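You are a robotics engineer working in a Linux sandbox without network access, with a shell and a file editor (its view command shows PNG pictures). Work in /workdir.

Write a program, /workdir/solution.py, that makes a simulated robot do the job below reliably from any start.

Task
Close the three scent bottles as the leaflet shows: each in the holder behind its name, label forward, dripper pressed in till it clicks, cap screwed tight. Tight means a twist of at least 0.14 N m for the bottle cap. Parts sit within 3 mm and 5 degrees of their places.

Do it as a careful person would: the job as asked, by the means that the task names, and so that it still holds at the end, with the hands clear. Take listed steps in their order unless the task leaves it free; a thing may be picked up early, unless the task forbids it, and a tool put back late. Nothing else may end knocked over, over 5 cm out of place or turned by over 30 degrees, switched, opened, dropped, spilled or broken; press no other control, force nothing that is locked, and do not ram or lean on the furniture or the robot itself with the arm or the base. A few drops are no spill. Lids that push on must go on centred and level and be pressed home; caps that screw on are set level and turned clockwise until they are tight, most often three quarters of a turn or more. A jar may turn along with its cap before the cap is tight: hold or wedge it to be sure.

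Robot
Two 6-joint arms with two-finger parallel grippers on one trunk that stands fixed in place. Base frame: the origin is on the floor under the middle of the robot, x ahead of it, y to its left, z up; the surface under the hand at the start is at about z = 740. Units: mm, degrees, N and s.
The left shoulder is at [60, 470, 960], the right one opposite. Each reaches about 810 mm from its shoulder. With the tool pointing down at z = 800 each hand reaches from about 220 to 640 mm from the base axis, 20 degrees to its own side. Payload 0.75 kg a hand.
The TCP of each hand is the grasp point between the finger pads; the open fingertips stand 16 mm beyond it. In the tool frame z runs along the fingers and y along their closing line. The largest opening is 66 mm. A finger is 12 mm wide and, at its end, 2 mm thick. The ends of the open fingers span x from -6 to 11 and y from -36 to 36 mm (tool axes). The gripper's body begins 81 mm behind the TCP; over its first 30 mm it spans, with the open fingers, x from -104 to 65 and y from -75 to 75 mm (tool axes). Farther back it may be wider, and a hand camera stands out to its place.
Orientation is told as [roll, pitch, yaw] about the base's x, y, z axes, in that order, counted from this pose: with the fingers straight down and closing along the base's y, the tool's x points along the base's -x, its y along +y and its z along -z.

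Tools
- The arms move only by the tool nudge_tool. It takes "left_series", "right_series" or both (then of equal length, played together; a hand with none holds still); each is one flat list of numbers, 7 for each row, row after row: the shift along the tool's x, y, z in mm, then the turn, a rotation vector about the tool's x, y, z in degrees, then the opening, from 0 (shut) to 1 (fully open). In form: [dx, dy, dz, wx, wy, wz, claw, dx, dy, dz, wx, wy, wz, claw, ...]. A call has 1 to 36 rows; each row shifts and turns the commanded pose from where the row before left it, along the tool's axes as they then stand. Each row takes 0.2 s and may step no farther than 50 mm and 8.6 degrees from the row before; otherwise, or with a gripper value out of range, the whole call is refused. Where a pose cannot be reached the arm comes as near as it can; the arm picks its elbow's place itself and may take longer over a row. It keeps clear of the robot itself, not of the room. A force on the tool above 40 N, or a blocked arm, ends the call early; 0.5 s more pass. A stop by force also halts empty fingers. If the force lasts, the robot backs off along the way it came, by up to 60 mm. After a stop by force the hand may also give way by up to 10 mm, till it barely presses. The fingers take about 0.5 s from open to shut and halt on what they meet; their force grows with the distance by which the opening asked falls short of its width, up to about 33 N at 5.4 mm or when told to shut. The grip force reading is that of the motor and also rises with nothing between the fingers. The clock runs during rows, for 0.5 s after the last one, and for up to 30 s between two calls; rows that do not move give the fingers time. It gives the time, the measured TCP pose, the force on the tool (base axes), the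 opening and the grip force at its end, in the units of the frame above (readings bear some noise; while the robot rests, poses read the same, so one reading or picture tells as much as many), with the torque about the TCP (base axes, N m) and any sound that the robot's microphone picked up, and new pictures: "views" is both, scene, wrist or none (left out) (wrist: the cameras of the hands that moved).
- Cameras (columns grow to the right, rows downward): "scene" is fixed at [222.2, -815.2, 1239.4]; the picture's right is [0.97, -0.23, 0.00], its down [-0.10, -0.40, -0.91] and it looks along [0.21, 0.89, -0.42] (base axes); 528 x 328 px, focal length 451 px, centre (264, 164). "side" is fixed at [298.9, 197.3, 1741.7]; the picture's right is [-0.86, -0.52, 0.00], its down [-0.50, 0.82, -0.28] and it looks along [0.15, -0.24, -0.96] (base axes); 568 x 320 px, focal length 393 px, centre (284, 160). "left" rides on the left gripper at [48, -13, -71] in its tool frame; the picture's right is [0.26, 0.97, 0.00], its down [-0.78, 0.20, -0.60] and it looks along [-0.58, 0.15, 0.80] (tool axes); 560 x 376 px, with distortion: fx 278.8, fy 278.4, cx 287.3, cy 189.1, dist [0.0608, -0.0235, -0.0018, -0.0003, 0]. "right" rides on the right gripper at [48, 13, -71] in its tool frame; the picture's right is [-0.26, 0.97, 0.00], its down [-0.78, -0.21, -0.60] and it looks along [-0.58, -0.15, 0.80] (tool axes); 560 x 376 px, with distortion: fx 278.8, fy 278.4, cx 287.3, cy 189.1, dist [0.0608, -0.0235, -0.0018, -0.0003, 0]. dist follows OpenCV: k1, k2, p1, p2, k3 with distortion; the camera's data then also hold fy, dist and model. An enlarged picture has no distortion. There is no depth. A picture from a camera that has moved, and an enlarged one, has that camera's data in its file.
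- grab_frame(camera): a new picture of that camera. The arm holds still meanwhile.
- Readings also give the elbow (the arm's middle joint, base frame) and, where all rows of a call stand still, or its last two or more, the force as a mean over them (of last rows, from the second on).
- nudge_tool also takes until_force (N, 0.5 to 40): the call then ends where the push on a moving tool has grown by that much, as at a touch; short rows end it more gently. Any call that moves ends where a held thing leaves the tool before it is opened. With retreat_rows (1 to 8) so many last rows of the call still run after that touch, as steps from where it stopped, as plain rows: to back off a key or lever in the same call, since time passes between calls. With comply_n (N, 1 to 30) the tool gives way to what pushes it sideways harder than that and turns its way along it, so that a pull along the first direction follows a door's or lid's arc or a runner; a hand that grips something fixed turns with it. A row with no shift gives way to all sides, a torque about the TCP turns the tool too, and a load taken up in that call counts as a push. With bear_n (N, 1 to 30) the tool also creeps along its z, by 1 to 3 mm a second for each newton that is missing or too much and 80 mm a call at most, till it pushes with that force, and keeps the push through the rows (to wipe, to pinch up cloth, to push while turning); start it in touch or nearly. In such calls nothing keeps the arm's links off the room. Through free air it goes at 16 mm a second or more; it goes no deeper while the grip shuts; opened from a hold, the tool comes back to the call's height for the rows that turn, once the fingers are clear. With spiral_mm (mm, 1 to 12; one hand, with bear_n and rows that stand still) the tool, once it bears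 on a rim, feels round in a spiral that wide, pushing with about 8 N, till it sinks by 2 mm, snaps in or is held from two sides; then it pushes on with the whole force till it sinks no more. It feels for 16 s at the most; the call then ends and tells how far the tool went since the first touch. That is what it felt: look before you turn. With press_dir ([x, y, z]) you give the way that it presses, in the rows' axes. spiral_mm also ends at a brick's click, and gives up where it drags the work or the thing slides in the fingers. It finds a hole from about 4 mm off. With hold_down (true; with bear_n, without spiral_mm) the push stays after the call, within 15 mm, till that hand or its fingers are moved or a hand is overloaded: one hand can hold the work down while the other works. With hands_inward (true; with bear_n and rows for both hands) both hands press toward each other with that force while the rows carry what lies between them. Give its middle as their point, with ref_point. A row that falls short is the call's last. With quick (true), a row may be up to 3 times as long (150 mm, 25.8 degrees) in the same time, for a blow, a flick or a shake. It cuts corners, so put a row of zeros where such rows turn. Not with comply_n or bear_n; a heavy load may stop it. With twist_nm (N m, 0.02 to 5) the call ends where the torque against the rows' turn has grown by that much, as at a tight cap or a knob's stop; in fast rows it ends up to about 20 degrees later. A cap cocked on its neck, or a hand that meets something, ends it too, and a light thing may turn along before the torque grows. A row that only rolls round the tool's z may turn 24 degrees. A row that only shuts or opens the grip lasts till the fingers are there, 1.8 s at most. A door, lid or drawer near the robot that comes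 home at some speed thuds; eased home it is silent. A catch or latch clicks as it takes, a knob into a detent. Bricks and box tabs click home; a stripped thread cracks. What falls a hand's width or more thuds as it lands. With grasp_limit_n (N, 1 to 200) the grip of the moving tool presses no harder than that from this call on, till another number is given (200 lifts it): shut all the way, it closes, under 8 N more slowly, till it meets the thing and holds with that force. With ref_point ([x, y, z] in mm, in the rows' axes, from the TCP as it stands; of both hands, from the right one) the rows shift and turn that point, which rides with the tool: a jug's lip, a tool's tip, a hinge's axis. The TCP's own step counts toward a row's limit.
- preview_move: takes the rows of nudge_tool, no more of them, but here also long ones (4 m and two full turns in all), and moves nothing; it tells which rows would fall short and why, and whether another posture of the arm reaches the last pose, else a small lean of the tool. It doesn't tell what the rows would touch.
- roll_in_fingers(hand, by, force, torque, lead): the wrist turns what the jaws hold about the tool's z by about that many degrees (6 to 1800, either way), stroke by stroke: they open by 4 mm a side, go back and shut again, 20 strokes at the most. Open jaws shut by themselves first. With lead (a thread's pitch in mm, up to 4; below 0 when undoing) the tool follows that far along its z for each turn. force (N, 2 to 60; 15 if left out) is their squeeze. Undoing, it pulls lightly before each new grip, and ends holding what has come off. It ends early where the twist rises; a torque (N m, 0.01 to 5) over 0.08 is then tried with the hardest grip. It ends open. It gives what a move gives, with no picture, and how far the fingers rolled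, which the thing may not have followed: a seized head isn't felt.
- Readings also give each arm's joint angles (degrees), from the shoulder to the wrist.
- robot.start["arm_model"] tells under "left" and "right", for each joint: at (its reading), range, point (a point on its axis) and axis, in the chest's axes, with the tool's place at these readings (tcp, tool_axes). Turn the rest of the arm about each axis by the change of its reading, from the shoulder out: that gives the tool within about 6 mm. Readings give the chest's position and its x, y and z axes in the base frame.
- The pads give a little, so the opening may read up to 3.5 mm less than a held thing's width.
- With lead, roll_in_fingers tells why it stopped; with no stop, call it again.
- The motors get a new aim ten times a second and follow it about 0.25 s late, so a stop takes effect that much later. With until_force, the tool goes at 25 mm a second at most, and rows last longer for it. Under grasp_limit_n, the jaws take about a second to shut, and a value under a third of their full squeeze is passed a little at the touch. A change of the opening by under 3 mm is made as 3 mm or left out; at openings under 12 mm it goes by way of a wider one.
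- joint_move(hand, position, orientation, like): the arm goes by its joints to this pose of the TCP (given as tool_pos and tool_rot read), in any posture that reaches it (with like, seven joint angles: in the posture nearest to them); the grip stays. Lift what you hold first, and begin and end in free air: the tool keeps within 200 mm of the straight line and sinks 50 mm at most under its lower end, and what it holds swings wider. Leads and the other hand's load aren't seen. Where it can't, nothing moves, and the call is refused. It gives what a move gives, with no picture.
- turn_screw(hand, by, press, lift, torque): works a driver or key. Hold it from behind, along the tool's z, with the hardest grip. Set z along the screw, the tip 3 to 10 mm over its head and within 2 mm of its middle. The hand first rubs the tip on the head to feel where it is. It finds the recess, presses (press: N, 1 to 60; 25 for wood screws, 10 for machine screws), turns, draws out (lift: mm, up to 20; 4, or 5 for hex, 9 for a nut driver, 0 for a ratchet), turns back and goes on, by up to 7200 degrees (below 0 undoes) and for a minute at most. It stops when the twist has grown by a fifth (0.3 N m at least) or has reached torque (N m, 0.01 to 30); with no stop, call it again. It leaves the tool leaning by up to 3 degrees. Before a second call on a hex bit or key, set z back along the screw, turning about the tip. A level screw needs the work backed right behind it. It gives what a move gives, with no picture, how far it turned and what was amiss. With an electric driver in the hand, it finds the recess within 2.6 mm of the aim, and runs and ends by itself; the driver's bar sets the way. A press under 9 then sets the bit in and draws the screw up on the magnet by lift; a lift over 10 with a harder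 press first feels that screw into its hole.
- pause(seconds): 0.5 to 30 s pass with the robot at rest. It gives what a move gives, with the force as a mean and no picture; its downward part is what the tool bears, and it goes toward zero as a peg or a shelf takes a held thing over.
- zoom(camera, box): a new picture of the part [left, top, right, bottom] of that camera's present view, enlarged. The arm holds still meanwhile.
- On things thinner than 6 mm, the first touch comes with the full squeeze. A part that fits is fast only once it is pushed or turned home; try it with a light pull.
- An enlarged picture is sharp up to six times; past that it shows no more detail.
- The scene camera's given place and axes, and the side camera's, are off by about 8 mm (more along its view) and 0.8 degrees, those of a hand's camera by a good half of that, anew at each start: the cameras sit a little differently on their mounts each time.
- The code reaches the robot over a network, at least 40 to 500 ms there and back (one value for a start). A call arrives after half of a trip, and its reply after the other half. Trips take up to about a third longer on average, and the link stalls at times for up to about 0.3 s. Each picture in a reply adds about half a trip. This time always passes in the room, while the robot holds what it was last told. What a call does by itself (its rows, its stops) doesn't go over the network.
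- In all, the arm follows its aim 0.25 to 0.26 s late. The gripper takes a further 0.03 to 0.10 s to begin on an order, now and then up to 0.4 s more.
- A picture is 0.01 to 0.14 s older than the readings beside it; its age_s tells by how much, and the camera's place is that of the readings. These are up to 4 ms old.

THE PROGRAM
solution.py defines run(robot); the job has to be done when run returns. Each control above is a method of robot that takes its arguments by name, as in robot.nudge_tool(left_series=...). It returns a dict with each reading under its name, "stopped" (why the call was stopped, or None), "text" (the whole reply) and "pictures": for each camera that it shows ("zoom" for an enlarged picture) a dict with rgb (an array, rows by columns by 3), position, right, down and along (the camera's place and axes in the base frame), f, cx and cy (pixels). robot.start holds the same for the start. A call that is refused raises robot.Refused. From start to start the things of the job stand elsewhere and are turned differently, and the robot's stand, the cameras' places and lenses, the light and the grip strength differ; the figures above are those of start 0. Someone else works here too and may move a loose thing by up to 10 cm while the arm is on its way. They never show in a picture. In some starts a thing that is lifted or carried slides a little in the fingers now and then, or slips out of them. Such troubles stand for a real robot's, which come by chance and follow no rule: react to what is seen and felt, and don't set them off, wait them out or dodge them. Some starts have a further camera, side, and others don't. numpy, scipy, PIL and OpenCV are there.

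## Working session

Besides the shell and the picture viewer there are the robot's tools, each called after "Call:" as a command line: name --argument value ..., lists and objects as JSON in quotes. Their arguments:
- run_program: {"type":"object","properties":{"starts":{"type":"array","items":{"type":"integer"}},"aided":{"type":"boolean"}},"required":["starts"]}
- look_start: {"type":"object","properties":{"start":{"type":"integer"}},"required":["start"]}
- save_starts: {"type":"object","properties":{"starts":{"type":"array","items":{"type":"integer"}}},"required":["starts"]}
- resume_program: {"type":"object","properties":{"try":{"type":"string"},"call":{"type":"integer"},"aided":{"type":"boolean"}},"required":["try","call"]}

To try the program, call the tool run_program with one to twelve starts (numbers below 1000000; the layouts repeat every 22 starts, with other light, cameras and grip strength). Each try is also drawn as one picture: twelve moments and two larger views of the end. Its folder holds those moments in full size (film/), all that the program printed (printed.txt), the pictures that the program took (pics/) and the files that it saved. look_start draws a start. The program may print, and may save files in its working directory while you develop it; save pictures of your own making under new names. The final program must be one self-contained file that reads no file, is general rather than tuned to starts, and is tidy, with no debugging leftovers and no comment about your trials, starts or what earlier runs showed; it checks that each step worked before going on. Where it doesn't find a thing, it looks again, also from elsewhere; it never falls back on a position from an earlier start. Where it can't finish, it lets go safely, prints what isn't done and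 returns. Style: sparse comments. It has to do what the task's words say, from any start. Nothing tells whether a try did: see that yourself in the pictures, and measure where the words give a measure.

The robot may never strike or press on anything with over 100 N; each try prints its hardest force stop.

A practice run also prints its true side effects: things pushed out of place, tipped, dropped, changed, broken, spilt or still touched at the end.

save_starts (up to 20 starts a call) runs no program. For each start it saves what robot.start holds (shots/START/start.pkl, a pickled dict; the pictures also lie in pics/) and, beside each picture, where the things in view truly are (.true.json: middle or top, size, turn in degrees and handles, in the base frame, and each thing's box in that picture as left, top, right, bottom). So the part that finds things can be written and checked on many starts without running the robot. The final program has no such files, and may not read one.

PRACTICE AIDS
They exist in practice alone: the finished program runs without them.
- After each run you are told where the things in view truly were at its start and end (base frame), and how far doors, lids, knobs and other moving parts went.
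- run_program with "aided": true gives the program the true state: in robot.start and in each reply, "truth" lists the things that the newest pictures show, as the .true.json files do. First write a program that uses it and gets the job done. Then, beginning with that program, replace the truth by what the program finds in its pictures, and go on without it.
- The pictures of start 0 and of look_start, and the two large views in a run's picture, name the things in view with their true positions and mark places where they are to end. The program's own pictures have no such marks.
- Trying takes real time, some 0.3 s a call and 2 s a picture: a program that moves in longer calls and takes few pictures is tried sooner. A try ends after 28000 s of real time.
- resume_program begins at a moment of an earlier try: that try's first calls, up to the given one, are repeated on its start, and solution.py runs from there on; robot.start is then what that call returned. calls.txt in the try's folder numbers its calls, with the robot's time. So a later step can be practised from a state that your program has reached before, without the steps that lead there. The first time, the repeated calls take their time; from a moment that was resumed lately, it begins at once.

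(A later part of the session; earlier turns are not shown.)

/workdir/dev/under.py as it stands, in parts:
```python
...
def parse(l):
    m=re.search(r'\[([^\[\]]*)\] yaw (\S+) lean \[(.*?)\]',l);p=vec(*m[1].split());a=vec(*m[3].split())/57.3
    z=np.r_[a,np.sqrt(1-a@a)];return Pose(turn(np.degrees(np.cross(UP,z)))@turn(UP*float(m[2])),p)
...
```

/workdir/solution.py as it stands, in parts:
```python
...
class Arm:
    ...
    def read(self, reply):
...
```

Call:
resume_program --try "032_start61" --call 417

```text
start 61: the program ran to its end; ended at 1322 s after 314 calls; force stops 0; side effects: none; picture: runs/039_start61/film.png
truly, at the start (base frame, mm): spearmint scent bottle middle [410.0, 50.0, 788.0], turned -128.0 degrees; eucalyptus scent bottle middle [591.0, 123.0, 788.0], turned -157.0 degrees; rosemary scent bottle middle [338.0, 111.0, 788.0], turned -48.0 degrees; dripper middle [392.0, -42.0, 752.0], turned 64.0 degrees; bottle cap middle [436.0, -249.0, 755.0], turned 129.0 degrees; dripper middle [387.0, -132.0, 752.0], turned -160.0 degrees; bottle cap middle [535.0, -223.0, 755.0], turned 76.0 degrees; dripper middle [404.0, -86.0, 752.0], turned 65.0 degrees; bottle cap middle [635.0, -209.0, 755.0], turned 108.0 degrees; notched rail middle [423.0, 355.0, 750.0], turned -90.0 degrees; notched rail middle [475.0, 355.0, 750.0], turned -90.0 degrees; foot cup middle [448.0, -410.0, 752.0], turned -86.0 degrees; square tube middle [618.0, -330.0, 790.0], turned -87.0 degrees; pattern screen middle [543.0, -395.0, 750.0], turned -96.0 degrees; light slat middle [448.0, 478.0, 749.0], turned 0.0 degrees; scent bottle leaflet middle [789.0, -1.0, 873.0], turned -89.0 degrees
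truly, at the end (base frame, mm): spearmint scent bottle middle [538.0, 42.0, 796.0], turned -89.0 degrees; eucalyptus scent bottle middle [538.0, -30.0, 796.0], turned -90.0 degrees; rosemary scent bottle middle [538.0, -102.0, 796.0], turned -91.0 degrees; dripper middle [392.0, -42.0, 752.0], turned 64.0 degrees; bottle cap middle [436.0, -249.0, 755.0], turned 129.0 degrees; dripper middle [387.0, -132.0, 752.0], turned -160.0 degrees; bottle cap middle [535.0, -223.0, 755.0], turned 76.0 degrees; dripper middle [404.0, -86.0, 752.0], turned 65.0 degrees; bottle cap middle [635.0, -209.0, 755.0], turned 108.0 degrees; notched rail middle [423.0, 355.0, 750.0], turned -90.0 degrees; scent bottle leaflet middle [809.0, 4.0, 873.0], turned -86.0 degrees; light slat middle [448.0, 478.0, 749.0], turned 0.0 degrees; light slat middle [448.0, 526.0, 749.0], turned 0.0 degrees; notched rail middle [475.0, 355.0, 750.0], turned -90.0 degrees; dark slat middle [448.0, 574.0, 749.0], turned 0.0 degrees; square tube middle [618.0, -330.0, 790.0], turned -87.0 degrees
bottles home 3
end [1321.1, 731]
```

Call:
resume_program --try "032_start64" --call 561

```text
start 64: the program ran to its end; ended at 1312 s after 208 calls; force stops 0; side effects: none; picture: runs/040_start64/film.png
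truly, at the start (base frame, mm): spearmint scent bottle middle [412.0, 20.0, 788.0], turned -109.0 degrees; eucalyptus scent bottle middle [524.0, 109.0, 788.0], turned 174.0 degrees; rosemary scent bottle middle [420.0, 121.0, 788.0], turned -56.0 degrees; dripper middle [393.0, -81.0, 752.0], turned 70.0 degrees; bottle cap middle [365.0, -258.0, 755.0], turned 69.0 degrees; dripper middle [415.0, -124.0, 752.0], turned -119.0 degrees; bottle cap middle [547.0, -287.0, 755.0], turned 6.0 degrees; dripper middle [341.0, -141.0, 752.0], turned -136.0 degrees; bottle cap middle [627.0, -182.0, 755.0], turned 119.0 degrees; notched rail middle [423.0, 305.0, 750.0], turned -90.0 degrees; notched rail middle [475.0, 305.0, 750.0], turned -90.0 degrees; foot cup middle [448.0, -460.0, 752.0], turned -86.0 degrees; square tube middle [618.0, -380.0, 790.0], turned -87.0 degrees; pattern screen middle [543.0, -445.0, 750.0], turned -96.0 degrees; light slat middle [448.0, 428.0, 749.0], turned 0.0 degrees
truly, at the end (base frame, mm): spearmint scent bottle middle [538.0, -8.0, 796.0], turned -90.0 degrees; eucalyptus scent bottle middle [538.0, -79.0, 796.0], turned -90.0 degrees; rosemary scent bottle middle [538.0, -152.0, 796.0], turned -88.0 degrees; dripper middle [393.0, -81.0, 752.0], turned 70.0 degrees; bottle cap middle [365.0, -258.0, 755.0], turned 69.0 degrees; dripper middle [415.0, -124.0, 752.0], turned -119.0 degrees; bottle cap middle [547.0, -287.0, 755.0], turned 6.0 degrees; dripper middle [341.0, -141.0, 752.0], turned -136.0 degrees; bottle cap middle [627.0, -182.0, 755.0], turned 119.0 degrees; scent bottle leaflet middle [777.0, -116.0, 873.0], turned -88.0 degrees; square tube middle [618.0, -380.0, 790.0], turned -87.0 degrees; light slat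 middle [448.0, 428.0, 749.0], turned 0.0 degrees; light slat middle [448.0, 476.0, 749.0], turned 0.0 degrees; notched rail middle [423.0, 305.0, 750.0], turned -90.0 degrees; dark slat middle [448.0, 524.0, 749.0], turned 0.0 degrees; notched rail middle [475.0, 305.0, 750.0], turned -90.0 degrees
bottles home 3
end [1311.9, 769]
```

```bash
cd /workdir; mkdir -p bak/v040; cp -r src bak/v040/; for r in 038_start58 039_start61 040_start64; do echo "== $r"; cat runs/$r/printed.txt; grep -E "TROUBLE|righting|propped|MOVE" runs/$r/notes.txt | cut -c1-200; done; python3 dev/final.py -l; python3 dev/final.py -w; cp solution.py bak/solution_v040_final.py; diff bak/solution_v030_final.py solution.py
```

```text
== 038_start58
bottles home 3
end [1752.4, 1268]
[1323s #1010] righting bottle [643.47  41.24 760.3 ] 90.0 -89.63 cost 36.15 16 left 20.0 55.0 -> [380.   110.62 740.  ] 210.0 55.0 90
[1505s #1107] righting bottle [378.55 107.99 756.54] 90.0 -152.18 cost 3.69 42 right 180.0 45.0 -> [415.    75.62 740.  ] 200.0 -45.0 0
[1684s #1214] MOVE bottle [420.65  78.04 736.47] yaw 110.87 lean [0. 0.] 2.59 left 45.87 40.0 [541.37 -29.38 748.5 ] yaw 0.36 lean [0. 0.] 1
== 039_start61
bottles home 3
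end [1321.1, 731]
[836s #476] righting bottle [666.92 -97.11 760.28] 90.0 83.8 cost 40.73 16 right 325.0 45.0 -> [380.   107.26 740.  ] 35.0 45.0 90
[1036s #576] propped [379.87 119.47 756.74] 89.59 0.76 against 0.79
[1036s #576] righting bottle [379.88 119.5  756.9 ] 90.0 47.93 cost 3.9 42 left 180.0 45.0 -> [380.   107.26 740.  ] 30.0 -45.0 0
[1242s #677] MOVE bottle [380.26 107.33 736.25] yaw 29.28 lean [0. 0.] 0.88 right 49.28 35.0 [538.29 -32.74 748.5 ] yaw 0.05 lean [0. 0.] 1
== 040_start64
bottles home 3
end [1311.9, 769]
[1048s #624] propped [ 530.03 -164.4   789.07] 90.01 0.71 against 0.68
[1048s #624] righting bottle [ 530.22 -164.33  788.66] 90.0 -82.98 cost 7.5 42 right 180.0 60.0 -> [ 450.   -294.02  740.  ] 0.0 -30.0 0
[1228s #714] MOVE bottle [ 451.23 -293.62  737.89] yaw -89.61 lean [0. 0.] 0.0 right -29.61 25.0 [ 542.   -156.02  748.5 ] yaw -0.18 lean [0. 0.] 2
unused name STEP 1136
unused name BASE_FRONT 1137
unused name BASE_TOP 1137
unused name MARGINS 1375
unused name COSTS 1375
undefined set()
2013 lines; 0 over 120
unused name STEP 1136
unused name BASE_FRONT 1137
unused name BASE_TOP 1137
unused name MARGINS 1375
unused name COSTS 1375
undefined set()
2013 lines; 0 over 120
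228a229,232
>     @property
>     def heights(self):
>         return self.pose(self.shape.points)[:, 2]
> 
245,246c249,250
< def resting(kind, place, heading=0.0, lean=0.0):
<     """The pose of a part on the table, its middle above a place and its top leaning towards a heading."""
---
> def resting(kind, place, heading=0.0, lean=0.0, ground=TABLE):
>     """The pose of a part on the ground, its middle above a place and its top leaning towards a heading."""
248c252
<     return Pose(R, (*(place[:2] - R[:2] @ shape.middle), TABLE - (shape.points @ R[2]).min()))
---
>     return Pose(R, (*(place[:2] - R[:2] @ shape.middle), ground - (shape.points @ R[2]).min()))
380c384
<         if unit(view.pose.p - where.mean(0)) @ facing > 0.22:
---
>         if unit(view.pose.p - where.mean(0)) @ facing > 0.08:
1014c1018
<     part.loosen(slack)
---
>     part.loosen(slack, axes=turn(UP * part.pose.yaw))
1058c1062
< def rest_poses(kind, place, leans, shifts=(0,)):
---
> def rest_poses(kind, place, leans, ground=TABLE, shifts=(0,)):
1063c1067
<         poses += [resting(kind, place, heading, lean).shifted(shift * turn(UP * heading)[:, 0])
---
>         poses += [resting(kind, place, heading, lean, ground).shifted(shift * turn(UP * heading)[:, 0])
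1068,1069c1072,1073
< def fit_resting(kind, poses, sightings, blockers, coarse):
<     """The part that fits best, of those started from some poses on the table."""
---
> def fit_resting(kind, poses, sightings, blockers, coarse, tipping=0):
>     """The part that fits best, of those started from some poses; tipping is the doubt in their lean."""
1074c1078,1079
<             fit_part(part, sightings, (0, 0, turning * part.sided, doubt, doubt, 1), blockers, reaches)
---
>             slack = (0, tipping, turning * part.sided, doubt, doubt, 1 + tipping / 2)
>             fit_part(part, sightings, slack, blockers, reaches)
1079,1080c1084,1087
< def find_parts(kind, count, sightings, x, y, known, fallen):
<     """What may be parts of a kind on the table, apart from the known things, the likeliest first."""
---
> def find_parts(kind, count, sightings, x, y, holder, known, fallen):
>     """What may be parts of a kind, apart from the known ones, the likeliest first.
> 
>     If any may have fallen, they are also sought lying, and on top of the holder."""
1084,1086c1091,1093
<     def spots(heights, taken):
<         return [spot for spot in hot_spots(sightings, kind, heights, radius, x, y)
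<                 if not any(body.covers(spot, radius / 2) for body in taken)]
---
>     def spots(heights, taken, rise=0.0):
>         return [spot for spot in hot_spots(sightings, kind, np.add(heights, rise), radius, x, y)
>                 if holder.covers(spot, radius / 2) == (rise > 0) and not any(b.covers(spot, radius / 2) for b in taken)]
1089c1096
<         part = fit_resting(kind, poses, sightings, blockers, radius * vec(0.6, 0.4, 0.25, 0.2))
---
>         part = fit_resting(kind, poses, sightings, [holder] + blockers, radius * vec(0.6, 0.4, 0.25, 0.2))
1098,1102c1105,1110
<     sure = [part for part in found if part.match > 0.7]
<     if fallen and len(sure) < count:
<         shifts = (-36, -12, 12, 36) if kind == "bottle" else (0,)
<         for rank, spot in enumerate(spots(LYING_PROBES[kind], known + sure)[:2 * (count - len(sure)) + 2]):
<             add(rest_poses(kind, spot, LEANS[kind][1:2], shifts), known + sure, rank)
---
>     for rise, lean in ((0, LEANS[kind][1]), (HOLDER_HEIGHT, 0), (HOLDER_HEIGHT, LEANS[kind][1])) if fallen else ():
>         sure = [part for part in found if part.match > 0.7]
>         shifts = (-36, -12, 12, 36) if lean and kind == "bottle" else (0,)
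>         places = spots(LYING_PROBES[kind] if lean else heights, known + sure, rise) if len(sure) < count else []
>         for rank, spot in enumerate(places[:2 * (count - len(sure)) + 2]):
>             add(rest_poses(kind, spot, (lean,), TABLE + rise, shifts), known + sure, rank)
1165c1173
< KINDS = ("bottle", "dripper", "cap")
---
> KINDS, PROPPED_LEANS = ("bottle", "dripper", "cap"), (20, 45, 70, 110, 135)
1293c1301
<         poses = [part.pose, *rest_poses(part.kind, part.centre, LEANS[part.kind])]
---
>         poses = [part.pose, *rest_poses(part.kind, part.centre, LEANS[part.kind], part.heights.min())]
1294a1303,1306
>         if part.kind == "bottle" and part.match < 0.8:
>             poses = [part.pose, *rest_poses(part.kind, part.centre, PROPPED_LEANS, TABLE + 5)]
>             propped = fit_resting(part.kind, poses, sightings, blockers, (7, 5, 3, 2), 12)
>             part = propped if propped.match > part.match + 0.07 else part
1308c1320
<         found = find_parts(kind, wanted, sightings, (225, 730), y, self.others(), bool(before)) if wanted else []
---
>         found = wanted and find_parts(kind, wanted, sightings, (225, 730), y, self.holder, self.parts, bool(before))
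1310c1322
<         for k, part in enumerate(found):
---
>         for k, part in enumerate(found or ()):
1314c1326
<             if wanted and part and not any(body.covers(part.centre, 3) for body in self.others()):
---
>             if wanted and part and not any(other.covers(part.centre, 3) for other in self.parts):
1346,1347c1358,1359
< PINCHES = {"bottle": [Grip(height, 0.0, opening, 38.0, vec(3.5, 0, 4), ALL_TILTS)
<                       for height, opening in ((42, 64), (60, 55), (16, 55))],
---
> PINCHES = {"bottle": [Grip(height, 0.0, opening, 38.0, vec(3.5, 0, depth), ALL_TILTS) for height, opening, depth in
>                       ((42, 64, 4), (60, 55, 4), (16, 55, 4), (16, 66, 13), (58, 66, 13), (14, 54, 13), (89, 38, 12))],
1403a1416,1425
> def fouls(part, grip):
>     """Which grasps, by tilt and heading, would bring the open fingers down on a lying part itself."""
>     tilt, heading = np.meshgrid(grip.tilts, HEADINGS + part.pose.yaw, indexing="ij")
>     p, R = grasp_at(part.pose, heading, tilt, grip)
>     points = hand_points(grip.opening)[:-len(HAND_BODY)] @ np.swapaxes(R, -1, -2) + p[..., None, :]
>     points[..., 2] = np.maximum(points[..., 2], part.pose(UP * grip.height)[2])
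>     local = part.pose.inv()(points)
>     return np.any([(local @ planes[:, :3].T + planes[:, 3]).max(-1).min(-1) < 1.5 for planes in part.shape.planes], 0)
> 
> 
1508,1510c1530,1534
<         angles = np.add.outer(self.leans, ALL_TILTS)
<         errors = wrap(np.subtract.outer(angles, angles))
<         self.mismatch = np.where(np.abs(errors) < 14, (errors / 4) ** 2, np.inf)
---
> 
>     def mismatch(self, lean):
>         """How badly a part, taken at a lean, comes to rest: by the hand's tilt, and by the lean and tilt at the end."""
>         errors = wrap(np.subtract.outer(np.add.outer(lean, ALL_TILTS), np.add.outer(self.leans, ALL_TILTS)))
>         return np.where(np.abs(errors) < 14, (errors / 4) ** 2, np.inf)
1523c1547
<             onward = (self.mismatch[:, None] + ends.swapaxes(0, 1)[:, None]).min((3, 4))
---
>             onward = (self.mismatch(self.leans)[:, None] + ends.swapaxes(0, 1)[:, None]).min((3, 4))
1529,1530c1553,1554
<     def best_move(self, grip, ends):
<         """The jaws straighten a part that lies a little askew. A small one may be gripped any way, only to move it."""
---
>     def best_move(self, grip, start, ends):
>         """The jaws straighten a part that lies askew. A small one may be gripped any way, only to move it."""
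1532,1533c1556
<         start, best_ends = grasp_costs(self.arms, self.obstacles, part.pose, grip), ends.min((1, 4)).swapaxes(0, 1)
<         options = []
---
>         best_ends, options = ends.min((1, 4)).swapaxes(0, 1), []
1535c1558
<             lean = np.abs(leans - part.pose.lean * (1 if abs(wrap(heading)) < 90 else -1)).argmin()
---
>             lean = part.pose.lean * (1 if abs(wrap(heading)) < 90 else -1)
1537c1560
<             total = start[:, :, g, None, None] + self.mismatch[lean] + best_ends[:, None] + min(askew / 6, 4) ** 2
---
>             total = start[:, :, g, None, None] + self.mismatch(lean) + best_ends[:, None] + min(askew / 6, 4) ** 2
1539c1562
<                 total[:, :, (np.arange(len(leans)) != lean) | (part.kind == "bottle")] = np.inf
---
>                 total[:, :, np.abs(leans - lean) > 30] = np.inf
1548,1554c1571,1580
<         to_do = None
<         for grip in PINCHES[self.part.kind] if self.places else ():
<             costs = self.costs(grip)
<             to_do = self.remaining(costs) if to_do is None else to_do
<             move = self.best_move(grip, costs + to_do[:, :, None, None])
<             if np.isfinite(move.cost):
<                 return move
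---
>         part, to_do = self.part, None
>         for grip in PINCHES[part.kind] if self.places else ():
>             start = grasp_costs(self.arms, self.obstacles, part.pose, grip)
>             if part.kind == "bottle":
>                 start[:, fouls(part, grip) | (np.abs(wrap(HEADINGS, 180)) > 35)] = np.inf
>             if np.isfinite(start).any():
>                 to_do = self.remaining(self.costs(PINCHES[part.kind][0])) if to_do is None else to_do
>                 move = self.best_move(grip, start, self.costs(grip) + to_do[:, :, None, None])
>                 if np.isfinite(move.cost):
>                     return move
1679c1705
<         part.loosen((0.5, 3, 1.5 * (part.kind == "bottle"), 2, 0.4, 2), arm.grasp.inv()(CORNER), axes)
---
>         part.loosen((0.5, 3, 3 * (part.kind == "bottle"), 2, 0.4, 2), arm.grasp.inv()(CORNER), axes)
1681a1708,1709
>         starts += [part.pose.turned(UP * spin + axes[:, 1] * swing, part.pose(UP * part.shape.height))
>                    for spin in (-5, 5, -10, 10) for swing in (0, -3, 3) if part.kind == "bottle"]
1728c1756
<         above = 16 + part.pose(part.shape.points)[:, 2].max() - target(0)(FINGER[:2])[:, 2].min()
---
>         above = 16 + part.heights.max() - target(0)(FINGER[:2])[:, 2].min()
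```

```bash
cd /workdir; grep -nE "\b(note|trace|traced|shot|keep|checkpoint|desc|open|pickle|truth)\(" solution.py | head; grep -n "#" solution.py; python3 -c "import ast;ast.parse(open('solution.py').read());print('parses')"
```

```text
31:# ---------------------------------------------------------------- geometry
109:# ---------------------------------------------------------------- shapes
273:# ---------------------------------------------------------------- pictures and model fitting
489:# ---------------------------------------------------------------- arms
496:# How far a joint's command lies from the joint while it turns backwards, and forwards; refined as the arm moves.
524:    # kinematics
594:    # readings and rows
806:    # pictures
830:# ---------------------------------------------------------------- calibration on the holder
952:# ---------------------------------------------------------------- finding the parts
1167:# ---------------------------------------------------------------- the work place
1346:# ---------------------------------------------------------------- planning
1352:# A point of the fingers, the tip, goes this high on a part's axis and this far short of it. Fallen parts are pinched.
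1363:# A part is taken with the tool at a heading and tilt, and brought to a goal: at a pocket, or else on the table.
1640:# ---------------------------------------------------------------- the job
1642:# How far above its seat a part is clear of what it goes into, and how far above it may rest when it is in.
1655:    # looking
1736:    # handling
1861:    # making fast
1938:    # the whole
parses
```

Call:
run_program --starts '[2000,2001,2002,2003,2004,2005,2006,2007,2008,2009,2010,2011]' --aided false

```text
start 2000: the program ran to its end; ended at 1769 s after 1189 calls; force stops 0; side effects: none; picture: runs/041_start2000/film.png
truly, at the start (base frame, mm): spearmint scent bottle middle [412.0, 20.0, 788.0], turned -109.0 degrees; eucalyptus scent bottle middle [524.0, 109.0, 788.0], turned 174.0 degrees; rosemary scent bottle middle [420.0, 121.0, 788.0], turned -56.0 degrees; dripper middle [394.0, -81.0, 752.0], turned 70.0 degrees; bottle cap middle [366.0, -258.0, 755.0], turned 69.0 degrees; dripper middle [415.0, -124.0, 752.0], turned -119.0 degrees; bottle cap middle [547.0, -286.0, 755.0], turned 6.0 degrees; dripper middle [341.0, -140.0, 752.0], turned -136.0 degrees; bottle cap middle [627.0, -181.0, 755.0], turned 119.0 degrees; notched rail middle [423.0, 305.0, 750.0], turned -90.0 degrees; notched rail middle [475.0, 305.0, 750.0], turned -90.0 degrees; foot cup middle [448.0, -460.0, 752.0], turned -86.0 degrees; square tube middle [618.0, -380.0, 790.0], turned -87.0 degrees; pattern screen middle [543.0, -445.0, 750.0], turned -96.0 degrees; light slat middle [448.0, 428.0, 749.0], turned 0.0 degrees
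truly, at the end (base frame, mm): spearmint scent bottle middle [539.0, -8.0, 796.0], turned -90.0 degrees; eucalyptus scent bottle middle [538.0, -79.0, 796.0], turned -90.0 degrees; rosemary scent bottle middle [538.0, -152.0, 796.0], turned -92.0 degrees; dripper middle [539.0, -8.0, 844.0], turned 139.0 degrees; bottle cap middle [538.0, -152.0, 844.0], turned 144.0 degrees; dripper middle [538.0, -152.0, 844.0], turned 137.0 degrees; bottle cap middle [538.0, -79.0, 844.0], turned 111.0 degrees; dripper middle [538.0, -79.0, 844.0], turned -82.0 degrees; bottle cap middle [539.0, -8.0, 844.0], turned 120.0 degrees; foot cup middle [448.0, -460.0, 752.0], turned -86.0 degrees; light slat middle [448.0, 428.0, 749.0], turned 0.0 degrees; light slat middle [448.0, 476.0, 749.0], turned 0.0 degrees; notched rail middle [423.0, 305.0, 750.0], turned -90.0 degrees; notched rail middle [475.0, 305.0, 750.0], turned -90.0 degrees; pattern screen middle [543.0, -445.0, 750.0], turned -96.0 degrees; square tube middle [618.0, -380.0, 790.0], turned -87.0 degrees
All three bottles are in the holder and closed.

start 2001: the program ran to its end; ended at 1843 s after 1101 calls; force stops 0; side effects: none; picture: runs/041_start2001/film.png
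truly, at the start (base frame, mm): spearmint scent bottle middle [430.0, 84.0, 788.0], turned -119.0 degrees; eucalyptus scent bottle middle [546.0, 226.0, 788.0], turned 5.0 degrees; rosemary scent bottle middle [483.0, 182.0, 788.0], turned -111.0 degrees; dripper middle [433.0, 13.0, 752.0], turned 86.0 degrees; bottle cap middle [505.0, -170.0, 755.0], turned 74.0 degrees; dripper middle [417.0, -40.0, 752.0], turned -146.0 degrees; bottle cap middle [564.0, -186.0, 755.0], turned 83.0 degrees; dripper middle [424.0, -131.0, 752.0], turned 14.0 degrees; bottle cap middle [613.0, -91.0, 755.0], turned 118.0 degrees; notched rail middle [423.0, 405.0, 750.0], turned -90.0 degrees; notched rail middle [475.0, 405.0, 750.0], turned -90.0 degrees; foot cup middle [448.0, -360.0, 752.0], turned -86.0 degrees; light slat middle [448.0, 528.0, 749.0], turned 0.0 degrees; scent bottle leaflet middle [778.0, -1.0, 873.0], turned -88.0 degrees; square tube middle [618.0, -280.0, 790.0], turned -87.0 degrees; pattern screen middle [543.0, -345.0, 750.0], turned -96.0 degrees
truly, at the end (base frame, mm): spearmint scent bottle middle [538.0, 92.0, 796.0], turned -91.0 degrees; eucalyptus scent bottle middle [538.0, 20.0, 796.0], turned -91.0 degrees; rosemary scent bottle middle [538.0, -52.0, 796.0], turned -92.0 degrees; dripper middle [538.0, 92.0, 844.0], turned 65.0 degrees; bottle cap middle [538.0, -52.0, 844.0], turned 133.0 degrees; dripper middle [538.0, 20.0, 844.0], turned -178.0 degrees; bottle cap middle [538.0, 92.0, 844.0], turned 141.0 degrees; dripper middle [538.0, -52.0, 844.0], turned 61.0 degrees; bottle cap middle [538.0, 20.0, 844.0], turned 114.0 degrees; notched rail middle [423.0, 405.0, 750.0], turned -90.0 degrees; foot cup middle [448.0, -360.0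, 752.0], turned -86.0 degrees; notched rail middle [475.0, 405.0, 750.0], turned -90.0 degrees; light slat middle [448.0, 528.0, 749.0], turned 0.0 degrees; light slat middle [448.0, 576.0, 749.0], turned 0.0 degrees; guide lid middle [448.0, -590.0, 748.0], turned -95.0 degrees; pattern screen middle [543.0, -345.0, 750.0], turned -96.0 degrees
All three bottles are in the holder and closed.

start 2002: the program ran to its end; ended at 1794 s after 1224 calls; force stops 0; side effects: none; picture: runs/041_start2002/film.png
truly, at the start (base frame, mm): spearmint scent bottle middle [539.0, 193.0, 788.0], turned -77.0 degrees; eucalyptus scent bottle middle [631.0, 71.0, 788.0], turned -12.0 degrees; rosemary scent bottle middle [351.0, 125.0, 788.0], turned -63.0 degrees; dripper middle [405.0, -26.0, 752.0], turned -77.0 degrees; bottle cap middle [388.0, -213.0, 755.0], turned 76.0 degrees; dripper middle [344.0, -68.0, 752.0], turned 115.0 degrees; bottle cap middle [554.0, -212.0, 755.0], turned 72.0 degrees; dripper middle [489.0, -237.0, 752.0], turned 102.0 degrees; bottle cap middle [507.0, -283.0, 755.0], turned 104.0 degrees; notched rail middle [423.0, 355.0, 750.0], turned -90.0 degrees; notched rail middle [475.0, 355.0, 750.0], turned -90.0 degrees
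truly, at the end (base frame, mm): spearmint scent bottle middle [538.0, 42.0, 796.0], turned -91.0 degrees; eucalyptus scent bottle middle [538.0, -30.0, 796.0], turned -91.0 degrees; rosemary scent bottle middle [538.0, -102.0, 796.0], turned -91.0 degrees; dripper middle [538.0, -30.0, 844.0], turned -17.0 degrees; bottle cap middle [538.0, -30.0, 844.0], turned 30.0 degrees; dripper middle [538.0, 42.0, 844.0], turned 97.0 degrees; bottle cap middle [538.0, -102.0, 844.0], turned 75.0 degrees; dripper middle [538.0, -102.0, 844.0], turned 156.0 degrees; bottle cap middle [538.0, 42.0, 845.0], turned -170.0 degrees; foot cup middle [448.0, -410.0, 752.0], turned -86.0 degrees; light slat middle [448.0, 478.0, 749.0], turned 0.0 degrees; light slat middle [448.0, 526.0, 749.0], turned 0.0 degrees; notched rail middle [475.0, 355.0, 750.0], turned -90.0 degrees; dark slat middle [448.0, 574.0, 749.0], turned 0.0 degrees; pattern screen middle [543.0, -395.0, 750.0], turned -96.0 degrees; guide lid middle [448.0, -640.0, 748.0], turned -95.0 degrees
All three bottles are in the holder and closed.

start 2003: the program ran to its end; ended at 2012 s after 1247 calls; force stops 0; side effects: none; picture: runs/041_start2003/film.png
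truly, at the start (base frame, mm): spearmint scent bottle middle [544.0, 81.0, 788.0], turned -74.0 degrees; eucalyptus scent bottle middle [617.0, 36.0, 788.0], turned -96.0 degrees; rosemary scent bottle middle [396.0, -74.0, 788.0], turned -65.0 degrees; dripper middle [422.0, -140.0, 752.0], turned 75.0 degrees; bottle cap middle [382.0, -209.0, 755.0], turned 73.0 degrees; dripper middle [433.0, -219.0, 752.0], turned 75.0 degrees; bottle cap middle [476.0, -274.0, 755.0], turned -91.0 degrees; dripper middle [404.0, -329.0, 752.0], turned 77.0 degrees; bottle cap middle [553.0, -373.0, 755.0], turned 124.0 degrees; notched rail middle [423.0, 255.0, 750.0], turned -90.0 degrees; notched rail middle [475.0, 255.0, 750.0], turned -90.0 degrees; foot cup middle [448.0, -510.0, 752.0], turned -86.0 degrees; light slat middle [448.0, 378.0, 749.0], turned 0.0 degrees; square tube middle [618.0, -430.0, 790.0], turned -87.0 degrees; pattern screen middle [543.0, -495.0, 750.0], turned -96.0 degrees; light slat middle [448.0, 426.0, 749.0], turned 0.0 degrees
truly, at the end (base frame, mm): spearmint scent bottle middle [538.0, -58.0, 796.0], turned -92.0 degrees; eucalyptus scent bottle middle [538.0, -130.0, 796.0], turned -91.0 degrees; rosemary scent bottle middle [538.0, -202.0, 796.0], turned -91.0 degrees; dripper middle [538.0, -58.0, 844.0], turned 143.0 degrees; bottle cap middle [538.0, -130.0, 844.0], turned 42.0 degrees; dripper middle [538.0, -130.0, 844.0], turned 88.0 degrees; bottle cap middle [538.0, -202.0, 845.0], turned -174.0 degrees; dripper middle [538.0, -202.0, 844.0], turned 128.0 degrees; bottle cap middle [538.0, -58.0, 844.0], turned -119.0 degrees; light slat middle [448.0, 426.0, 749.0], turned 0.0 degrees; light slat middle [448.0,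 378.0, 749.0], turned 0.0 degrees; dark slat middle [448.0, 474.0, 749.0], turned 0.0 degrees; foot cup middle [448.0, -510.0, 752.0], turned -86.0 degrees; notched rail middle [423.0, 255.0, 750.0], turned -90.0 degrees; notched rail middle [475.0, 255.0, 750.0], turned -90.0 degrees; pattern screen middle [543.0, -495.0, 750.0], turned -96.0 degrees
Looking again: a dripper is not where it was
All three bottles are in the holder and closed.

start 2004: the program ran to its end; ended at 1937 s after 1272 calls; force stops 0; side effects: none; picture: runs/041_start2004/film.png
truly, at the start (base frame, mm): spearmint scent bottle middle [511.0, 173.0, 788.0], turned -116.0 degrees; eucalyptus scent bottle middle [610.0, 182.0, 788.0], turned -42.0 degrees; rosemary scent bottle middle [345.0, 64.0, 788.0], turned -99.0 degrees; dripper middle [388.0, -30.0, 752.0], turned 106.0 degrees; bottle cap middle [461.0, -263.0, 755.0], turned 77.0 degrees; dripper middle [441.0, -68.0, 752.0], turned 16.0 degrees; bottle cap middle [537.0, -215.0, 755.0], turned 94.0 degrees; dripper middle [439.0, -208.0, 752.0], turned -171.0 degrees; bottle cap middle [609.0, -241.0, 755.0], turned 75.0 degrees; foot cup middle [448.0, -410.0, 752.0], turned -86.0 degrees; square tube middle [618.0, -330.0, 790.0], turned -87.0 degrees; pattern screen middle [543.0, -395.0, 750.0], turned -96.0 degrees; notched rail middle [423.0, 355.0, 750.0], turned -90.0 degrees; notched rail middle [475.0, 355.0, 750.0], turned -90.0 degrees
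truly, at the end (base frame, mm): spearmint scent bottle middle [538.0, 42.0, 796.0], turned -90.0 degrees; eucalyptus scent bottle middle [538.0, -30.0, 796.0], turned -91.0 degrees; rosemary scent bottle middle [538.0, -102.0, 796.0], turned -91.0 degrees; dripper middle [538.0, 42.0, 844.0], turned 171.0 degrees; bottle cap middle [538.0, -30.0, 844.0], turned 158.0 degrees; dripper middle [538.0, -30.0, 844.0], turned 79.0 degrees; bottle cap middle [538.0, -102.0, 844.0], turned 117.0 degrees; dripper middle [538.0, -102.0, 844.0], turned -103.0 degrees; bottle cap middle [538.0, 42.0, 844.0], turned 141.0 degrees; notched rail middle [423.0, 355.0, 750.0], turned -90.0 degrees; foot cup middle [448.0, -410.0, 752.0], turned -86.0 degrees; light slat middle [448.0, 478.0, 749.0], turned 0.0 degrees; notched rail middle [475.0, 355.0, 750.0], turned -90.0 degrees; light slat middle [448.0, 526.0, 749.0], turned 0.0 degrees; dark slat middle [448.0, 574.0, 749.0], turned 0.0 degrees; pattern screen middle [543.0, -395.0, 750.0], turned -96.0 degrees
Looking again: the right arm was stopped: stopped in row 7 (right hand): the held thing left the tool; the commanded pose is now the measured one
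All three bottles are in the holder and closed.

start 2005: the program ran to its end; ended at 1707 s after 1297 calls; force stops 0; side effects: none; picture: runs/041_start2005/film.png
truly, at the start (base frame, mm): spearmint scent bottle middle [429.0, 78.0, 788.0], turned -62.0 degrees; eucalyptus scent bottle middle [600.0, 175.0, 788.0], turned -12.0 degrees; rosemary scent bottle middle [494.0, 169.0, 788.0], turned -116.0 degrees; dripper middle [383.0, -17.0, 752.0], turned 106.0 degrees; bottle cap middle [571.0, -266.0, 755.0], turned 86.0 degrees; dripper middle [428.0, -104.0, 752.0], turned 116.0 degrees; bottle cap middle [524.0, -257.0, 755.0], turned 87.0 degrees; dripper middle [420.0, -163.0, 752.0], turned 53.0 degrees; bottle cap middle [598.0, -187.0, 755.0], turned 122.0 degrees; foot cup middle [448.0, -410.0, 752.0], turned -86.0 degrees; square tube middle [618.0, -330.0, 790.0], turned -87.0 degrees; pattern screen middle [543.0, -395.0, 750.0], turned -96.0 degrees; notched rail middle [423.0, 355.0, 750.0], turned -90.0 degrees; notched rail middle [475.0, 355.0, 750.0], turned -90.0 degrees
truly, at the end (base frame, mm): spearmint scent bottle middle [538.0, 42.0, 796.0], turned -92.0 degrees; eucalyptus scent bottle middle [538.0, -30.0, 796.0], turned -91.0 degrees; rosemary scent bottle middle [538.0, -102.0, 796.0], turned -92.0 degrees; dripper middle [538.0, 42.0, 844.0], turned 64.0 degrees; bottle cap middle [538.0, 42.0, 844.0], turned 158.0 degrees; dripper middle [538.0, -30.0, 844.0], turned -180.0 degrees; bottle cap middle [538.0, -30.0, 844.0], turned 160.0 degrees; dripper middle [538.0, -102.0, 844.0], turned -16.0 degrees; bottle cap middle [538.0, -102.0, 844.0], turned 100.0 degrees; notched rail middle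 [423.0, 355.0, 750.0], turned -90.0 degrees; foot cup middle [448.0, -410.0, 752.0], turned -86.0 degrees; light slat middle [448.0, 478.0, 749.0], turned 0.0 degrees; notched rail middle [475.0, 355.0, 750.0], turned -90.0 degrees; light slat middle [448.0, 526.0, 749.0], turned 0.0 degrees; dark slat middle [448.0, 574.0, 749.0], turned 0.0 degrees; pattern screen middle [543.0, -395.0, 750.0], turned -96.0 degrees
Looking again: the left arm was stopped: stopped in row 11 (left hand): the held thing left the tool; the commanded pose is now the measured one
All three bottles are in the holder and closed.

start 2006: the program ran to its end; ended at 1958 s after 1172 calls; force stops 0; side effects: none; picture: runs/041_start2006/film.png
truly, at the start (base frame, mm): spearmint scent bottle middle [528.0, 110.0, 788.0], turned 165.0 degrees; eucalyptus scent bottle middle [621.0, 31.0, 788.0], turned -61.0 degrees; rosemary scent bottle middle [396.0, 48.0, 788.0], turned 132.0 degrees; dripper middle [413.0, -63.0, 752.0], turned 113.0 degrees; bottle cap middle [613.0, -206.0, 755.0], turned 108.0 degrees; dripper middle [447.0, -150.0, 752.0], turned 115.0 degrees; bottle cap middle [540.0, -321.0, 755.0], turned 92.0 degrees; dripper middle [404.0, -152.0, 752.0], turned 73.0 degrees; bottle cap middle [601.0, -307.0, 755.0], turned 80.0 degrees; square tube middle [618.0, -380.0, 790.0], turned -87.0 degrees; foot cup middle [448.0, -460.0, 752.0], turned -86.0 degrees; pattern screen middle [543.0, -445.0, 750.0], turned -96.0 degrees; notched rail middle [423.0, 305.0, 750.0], turned -90.0 degrees; notched rail middle [475.0, 305.0, 750.0], turned -90.0 degrees; light slat middle [448.0, 428.0, 749.0], turned 0.0 degrees
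truly, at the end (base frame, mm): spearmint scent bottle middle [538.0, -8.0, 796.0], turned -89.0 degrees; eucalyptus scent bottle middle [538.0, -80.0, 796.0], turned -92.0 degrees; rosemary scent bottle middle [538.0, -152.0, 796.0], turned -91.0 degrees; dripper middle [538.0, -8.0, 844.0], turned 78.0 degrees; bottle cap middle [538.0, -8.0, 845.0], turned 113.0 degrees; dripper middle [538.0, -152.0, 844.0], turned 120.0 degrees; bottle cap middle [538.0, -152.0, 844.0], turned 115.0 degrees; dripper middle [538.0, -80.0, 844.0], turned 139.0 degrees; bottle cap middle [538.0, -80.0, 844.0], turned 176.0 degrees; light slat middle [448.0, 428.0, 749.0], turned 0.0 degrees; light slat middle [448.0, 476.0, 749.0], turned 0.0 degrees; foot cup middle [448.0, -460.0, 752.0], turned -86.0 degrees; notched rail middle [423.0, 305.0, 750.0], turned -90.0 degrees; dark slat middle [448.0, 524.0, 749.0], turned 0.0 degrees; notched rail middle [475.0, 305.0, 750.0], turned -90.0 degrees; pattern screen middle [543.0, -445.0, 750.0], turned -96.0 degrees
All three bottles are in the holder and closed.

start 2007: the program ran to its end; ended at 1630 s after 1207 calls; force stops 0; side effects: none; picture: runs/041_start2007/film.png
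truly, at the start (base frame, mm): spearmint scent bottle middle [424.0, 8.0, 788.0], turned -71.0 degrees; eucalyptus scent bottle middle [557.0, 208.0, 788.0], turned 138.0 degrees; rosemary scent bottle middle [438.0, 82.0, 788.0], turned -116.0 degrees; dripper middle [405.0, -77.0, 752.0], turned -70.0 degrees; bottle cap middle [468.0, -279.0, 755.0], turned 138.0 degrees; dripper middle [455.0, -137.0, 752.0], turned 109.0 degrees; bottle cap middle [518.0, -223.0, 755.0], turned 95.0 degrees; dripper middle [348.0, -122.0, 752.0], turned -144.0 degrees; bottle cap middle [586.0, -191.0, 755.0], turned 110.0 degrees; foot cup middle [448.0, -410.0, 752.0], turned -86.0 degrees; square tube middle [618.0, -330.0, 790.0], turned -87.0 degrees; pattern screen middle [543.0, -395.0, 750.0], turned -96.0 degrees; notched rail middle [423.0, 355.0, 750.0], turned -90.0 degrees
truly, at the end (base frame, mm): spearmint scent bottle middle [538.0, 42.0, 796.0], turned -91.0 degrees; eucalyptus scent bottle middle [538.0, -30.0, 796.0], turned -91.0 degrees; rosemary scent bottle middle [538.0, -102.0, 796.0], turned -92.0 degrees; dripper middle [538.0, 42.0, 844.0], turned -66.0 degrees; bottle cap middle [538.0, -30.0, 844.0], turned -139.0 degrees; dripper middle [538.0, -102.0, 844.0], turned 128.0 degrees; bottle cap middle [538.0, 42.0, 844.0], turned 161.0 degrees; dripper middle [538.0, -30.0, 844.0], turned 167.0 degrees; bottle cap middle [538.0, -102.0, 844.0], turned 73.0 degrees; notched rail middle [423.0, 355.0, 750.0], turned -90.0 degrees; foot cup middle [448.0, -410.0, 752.0], turned -86.0 degrees; light slat middle [448.0, 478.0, 749.0], turned 0.0 degrees; notched rail middle [475.0, 355.0, 750.0], turned -90.0 degrees; light slat middle [448.0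, 526.0, 749.0], turned 0.0 degrees; dark slat middle [448.0, 574.0, 749.0], turned 0.0 degrees; pattern screen middle [543.0, -395.0, 750.0], turned -96.0 degrees
Looking again: the left arm was stopped: stopped in row 7 (left hand): the held thing left the tool; the commanded pose is now the measured one
All three bottles are in the holder and closed.

start 2008: the program ran to its end; ended at 1652 s after 1197 calls; force stops 0; side effects: none; picture: runs/041_start2008/film.png
truly, at the start (base frame, mm): spearmint scent bottle middle [528.0, 147.0, 788.0], turned -41.0 degrees; eucalyptus scent bottle middle [626.0, 152.0, 788.0], turned -9.0 degrees; rosemary scent bottle middle [439.0, 49.0, 788.0], turned -107.0 degrees; dripper middle [437.0, -68.0, 752.0], turned 91.0 degrees; bottle cap middle [479.0, -249.0, 755.0], turned 120.0 degrees; dripper middle [368.0, -87.0, 752.0], turned -165.0 degrees; bottle cap middle [559.0, -211.0, 755.0], turned 64.0 degrees; dripper middle [301.0, -138.0, 752.0], turned 100.0 degrees; bottle cap middle [614.0, -165.0, 755.0], turned 104.0 degrees; foot cup middle [448.0, -410.0, 752.0], turned -86.0 degrees; square tube middle [618.0, -330.0, 790.0], turned -87.0 degrees; pattern screen middle [543.0, -395.0, 750.0], turned -96.0 degrees; notched rail middle [423.0, 355.0, 750.0], turned -90.0 degrees
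truly, at the end (base frame, mm): spearmint scent bottle middle [539.0, 42.0, 796.0], turned -90.0 degrees; eucalyptus scent bottle middle [538.0, -30.0, 796.0], turned -91.0 degrees; rosemary scent bottle middle [538.0, -102.0, 796.0], turned -92.0 degrees; dripper middle [538.0, -30.0, 844.0], turned 151.0 degrees; bottle cap middle [539.0, 42.0, 844.0], turned -156.0 degrees; dripper middle [538.0, -102.0, 844.0], turned 118.0 degrees; bottle cap middle [538.0, -102.0, 844.0], turned 73.0 degrees; dripper middle [539.0, 42.0, 844.0], turned 177.0 degrees; bottle cap middle [538.0, -30.0, 844.0], turned 102.0 degrees; notched rail middle [423.0, 355.0, 750.0], turned -90.0 degrees; light slat middle [448.0, 478.0, 749.0], turned 0.0 degrees; foot cup middle [448.0, -410.0, 752.0], turned -86.0 degrees; notched rail middle [475.0, 355.0, 750.0], turned -90.0 degrees; light slat middle [448.0, 526.0, 749.0], turned 0.0 degrees; dark slat middle [448.0, 574.0, 749.0], turned 0.0 degrees; pattern screen middle [543.0, -395.0, 750.0], turned -96.0 degrees
Looking again: a dripper is not where it was
All three bottles are in the holder and closed.

start 2009: the program ran to its end; ended at 1808 s after 1310 calls; force stops 0; side effects: none; picture: runs/041_start2009/film.png
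truly, at the start (base frame, mm): spearmint scent bottle middle [535.0, 184.0, 788.0], turned -87.0 degrees; eucalyptus scent bottle middle [629.0, 117.0, 788.0], turned 122.0 degrees; rosemary scent bottle middle [444.0, 172.0, 788.0], turned -51.0 degrees; dripper middle [450.0, -47.0, 752.0], turned 75.0 degrees; bottle cap middle [362.0, -141.0, 755.0], turned 82.0 degrees; dripper middle [410.0, -123.0, 752.0], turned 116.0 degrees; bottle cap middle [614.0, -138.0, 755.0], turned 123.0 degrees; dripper middle [456.0, -209.0, 752.0], turned -20.0 degrees; bottle cap middle [558.0, -220.0, 755.0], turned -145.0 degrees; notched rail middle [423.0, 355.0, 750.0], turned -90.0 degrees; notched rail middle [475.0, 355.0, 750.0], turned -90.0 degrees; foot cup middle [448.0, -410.0, 752.0], turned -86.0 degrees; square tube middle [618.0, -330.0, 790.0], turned -87.0 degrees; pattern screen middle [543.0, -395.0, 750.0], turned -96.0 degrees
truly, at the end (base frame, mm): spearmint scent bottle middle [538.0, 42.0, 796.0], turned -92.0 degrees; eucalyptus scent bottle middle [538.0, -30.0, 796.0], turned -92.0 degrees; rosemary scent bottle middle [538.0, -102.0, 796.0], turned -90.0 degrees; dripper middle [538.0, 42.0, 844.0], turned 47.0 degrees; bottle cap middle [538.0, 42.0, 844.0], turned 115.0 degrees; dripper middle [538.0, -102.0, 844.0], turned 137.0 degrees; bottle cap middle [538.0, -30.0, 845.0], turned 118.0 degrees; dripper middle [538.0, -30.0, 844.0], turned 43.0 degrees; bottle cap middle [538.0, -102.0, 845.0], turned -111.0 degrees; foot cup middle [448.0, -410.0, 752.0], turned -86.0 degrees; notched rail middle [423.0, 355.0, 750.0], turned -90.0 degrees; light slat middle [448.0, 478.0, 749.0], turned 0.0 degrees; light slat middle [448.0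, 526.0, 749.0], turned 0.0 degrees; notched rail middle [475.0, 355.0, 750.0], turned -90.0 degrees; dark slat middle [448.0, 574.0, 749.0], turned 0.0 degrees; pattern screen middle [543.0, -395.0, 750.0], turned -96.0 degrees
All three bottles are in the holder and closed.

start 2010: the program ran to its end; ended at 1450 s after 1140 calls; force stops 0; side effects: none; picture: runs/041_start2010/film.png
truly, at the start (base frame, mm): spearmint scent bottle middle [523.0, 61.0, 788.0], turned -46.0 degrees; eucalyptus scent bottle middle [640.0, 21.0, 788.0], turned 10.0 degrees; rosemary scent bottle middle [372.0, 48.0, 788.0], turned -102.0 degrees; dripper middle [387.0, -166.0, 752.0], turned 58.0 degrees; bottle cap middle [493.0, -337.0, 755.0], turned 98.0 degrees; dripper middle [379.0, -220.0, 752.0], turned 110.0 degrees; bottle cap middle [558.0, -333.0, 755.0], turned 44.0 degrees; dripper middle [445.0, -346.0, 752.0], turned 118.0 degrees; bottle cap middle [625.0, -300.0, 755.0], turned -6.0 degrees; notched rail middle [423.0, 255.0, 750.0], turned -90.0 degrees; notched rail middle [475.0, 255.0, 750.0], turned -90.0 degrees; foot cup middle [448.0, -510.0, 752.0], turned -86.0 degrees; square tube middle [618.0, -430.0, 790.0], turned -87.0 degrees; light slat middle [448.0, 378.0, 749.0], turned 0.0 degrees; pattern screen middle [543.0, -495.0, 750.0], turned -96.0 degrees
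truly, at the end (base frame, mm): spearmint scent bottle middle [538.0, -58.0, 796.0], turned -92.0 degrees; eucalyptus scent bottle middle [538.0, -130.0, 796.0], turned -91.0 degrees; rosemary scent bottle middle [538.0, -202.0, 796.0], turned -91.0 degrees; dripper middle [538.0, -130.0, 844.0], turned -9.0 degrees; bottle cap middle [538.0, -130.0, 844.0], turned 137.0 degrees; dripper middle [538.0, -202.0, 844.0], turned 9.0 degrees; bottle cap middle [538.0, -202.0, 844.0], turned 103.0 degrees; dripper middle [538.0, -58.0, 844.0], turned -152.0 degrees; bottle cap middle [538.0, -58.0, 844.0], turned 70.0 degrees; light slat middle [448.0, 426.0, 749.0], turned 0.0 degrees; light slat middle [448.0, 378.0, 749.0], turned 0.0 degrees; dark slat middle [448.0, 474.0, 749.0], turned 0.0 degrees; foot cup middle [448.0, -510.0, 752.0], turned -86.0 degrees; notched rail middle [423.0, 255.0, 750.0], turned -90.0 degrees; notched rail middle [475.0, 255.0, 750.0], turned -90.0 degrees; pattern screen middle [543.0, -495.0, 750.0], turned -96.0 degrees
All three bottles are in the holder and closed.

start 2011: the program ran to its end; ended at 1809 s after 1321 calls; force stops 0; side effects: none; picture: runs/041_start2011/film.png
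truly, at the start (base frame, mm): spearmint scent bottle middle [531.0, 175.0, 788.0], turned -78.0 degrees; eucalyptus scent bottle middle [601.0, 162.0, 788.0], turned 126.0 degrees; rosemary scent bottle middle [464.0, 204.0, 788.0], turned -80.0 degrees; dripper middle [390.0, -79.0, 752.0], turned 100.0 degrees; bottle cap middle [346.0, -184.0, 755.0], turned -80.0 degrees; dripper middle [457.0, -154.0, 752.0], turned 106.0 degrees; bottle cap middle [532.0, -211.0, 755.0], turned 98.0 degrees; dripper middle [429.0, -236.0, 752.0], turned 27.0 degrees; bottle cap middle [540.0, -275.0, 755.0], turned 121.0 degrees; dark slat middle [448.0, 574.0, 749.0], turned 0.0 degrees; light slat middle [448.0, 526.0, 749.0], turned 0.0 degrees; light slat middle [448.0, 478.0, 749.0], turned 0.0 degrees; foot cup middle [448.0, -410.0, 752.0], turned -86.0 degrees; square tube middle [618.0, -330.0, 790.0], turned -87.0 degrees; pattern screen middle [543.0, -395.0, 750.0], turned -96.0 degrees; drip tray middle [588.0, 480.0, 748.0], turned -90.0 degrees
truly, at the end (base frame, mm): spearmint scent bottle middle [538.0, 42.0, 796.0], turned -90.0 degrees; eucalyptus scent bottle middle [538.0, -30.0, 796.0], turned -91.0 degrees; rosemary scent bottle middle [538.0, -102.0, 796.0], turned -90.0 degrees; dripper middle [538.0, 42.0, 844.0], turned 124.0 degrees; bottle cap middle [538.0, 42.0, 844.0], turned -80.0 degrees; dripper middle [538.0, -30.0, 844.0], turned 156.0 degrees; bottle cap middle [538.0, -30.0, 844.0], turned 96.0 degrees; dripper middle [538.0, -102.0, 844.0], turned 83.0 degrees; bottle cap middle [538.0, -102.0, 845.0], turned -141.0 degrees; notched rail middle [423.0, 355.0, 750.0], turned -90.0 degrees; light slat middle [448.0, 478.0, 749.0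], turned 0.0 degrees; foot cup middle [448.0, -410.0, 752.0], turned -86.0 degrees; notched rail middle [475.0, 355.0, 750.0], turned -90.0 degrees; light slat middle [448.0, 526.0, 749.0], turned 0.0 degrees; dark slat middle [448.0, 574.0, 749.0], turned 0.0 degrees; pattern screen middle [543.0, -395.0, 750.0], turned -96.0 degrees
All three bottles are in the holder and closed.
```

```bash
cd /workdir; ls runs/041_start2005; head -c 900 runs/041_start2005/calls.txt; echo; tail -5 runs/041_start2005/calls.txt | cut -c1-300; for s in 2000 2001 2002 2003 2004 2005 2006 2007 2008 2009 2010 2011; do echo $s clicks $(grep -ciE "click|snap" runs/041_start$s/calls.txt) thud $(grep -ci thud runs/041_start$s/calls.txt) crack $(grep -ci crack runs/041_start$s/calls.txt) left $(grep -c "left the tool" runs/041_start$s/calls.txt); done; cat dev/stat.py | head -40
```

```text
calls.txt
film
film.png
pics
printed.txt
solution.py
1 2.1 s joint_move
2 4.5 s nudge_tool
3 5.2 s joint_move
4 7.2 s nudge_tool
5 8.2 s pause
6 8.3 s grab_frame
7 9.4 s pause
8 9.5 s zoom
9 11.6 s nudge_tool
10 12.6 s pause
11 12.7 s grab_frame
12 13.8 s pause
13 13.9 s zoom
14 16.5 s nudge_tool
15 17.6 s pause
16 17.6 s grab_frame
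17 18.8 s pause
18 18.8 s zoom
19 21.8 s nudge_tool
20 22.9 s pause
21 22.9 s grab_frame
22 24.1 s pause
23 24.1 s zoom
24 26.7 s nudge_tool
25 27.8 s pause
26 27.8 s grab_frame
27 29.0 s pause
28 29.0 s zoom
29 32.0 s nudge_tool
30 33.1 s pause
31 33.1 s grab_frame
32 34.3 s pause
33 34.3 s zoom
34 36.5 s nudge_tool
35 37.6 s pause
36 37.6 s grab_frame
37 38.8 s pause
38 38.8 s zoom
39 40.6 s nudge_tool
40 41.7 s pause
41 41.7 s grab_frame
42 42.9 s pause
43 42.9 s zoom
44 47.8 s nudge_tool
45 51.9 s nudge_tool
46 52.9 s pause
47 53.0 s grab_frame
48 54.1 s pause
49 54.2 s zoom
50 56.2 s nudge_tool
51 57.2 s p
1293 1700.3 s pause
1294 1700.3 s zoom
1295 1702.2 s nudge_tool
1296 1703.0 s joint_move
1297 1707.3 s nudge_tool
2000 clicks 0 thud 0 crack 0 left 0
2001 clicks 0 thud 0 crack 0 left 0
2002 clicks 0 thud 0 crack 0 left 0
2003 clicks 0 thud 0 crack 0 left 0
2004 clicks 0 thud 0 crack 0 left 0
2005 clicks 0 thud 0 crack 0 left 0
2006 clicks 0 thud 0 crack 0 left 0
2007 clicks 0 thud 0 crack 0 left 0
2008 clicks 0 thud 0 crack 0 left 0
2009 clicks 0 thud 0 crack 0 left 0
2010 clicks 0 thud 0 crack 0 left 0
2011 clicks 0 thud 0 crack 0 left 0
import sys,glob,re,numpy as np
for run in sorted(glob.glob(f'/workdir/runs/{sys.argv[1]}_start*')):
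    L=open(run+'/notes.txt').read().split('\n');ev=[];prev=''
    tight=[];press=[]
    for i,l in enumerate(L):
        m=re.match(r'\[(\d+)s #(\d+)\] +(\S+)(.*)',l)
        if not m: continue
        n,k,r=m[2],m[3],m[4]
        if k=='grip':
            s=np.array(re.search(r'slid \[(.*?)\]',r)[1].split(),float);mt=float(re.search(r'slid \[.*?\] (\S+)',r)[1])
            if prev=='grip' and np.linalg.norm(s)>2 or mt<0.68: ev.append(f'#{n} slid {r.split()[0]} {s.round(1)} m{mt}')
            prev='grip'
        if k=='look': prev='look'
        if k=='inserted':
            g=float(r.split()[1])
            if g>3.4: ev.append(f'#{n} {r.strip()}')
        if k=='TEXT' and 'heard: snap' not in r: ev.append(f'#{n} '+r[12:90])
        if k in('TROUBLE','astride','unsettled','joint_move'): ev.append(f'#{n} {k}{r[:50]}')
        if k=='press' and r.endswith('True'): press.append(r.split()[0])
        if k=='stroke' and float(r.split()[1])>0.17: tight.append(f'{float(r.split()[0]):.1f}:{r.split()[1]}')
    print(run[-7:],'moves',sum(' MOVE ' in l for l in L),'press',*press,'tight',*tight);print('    ','; '.join(ev))
```

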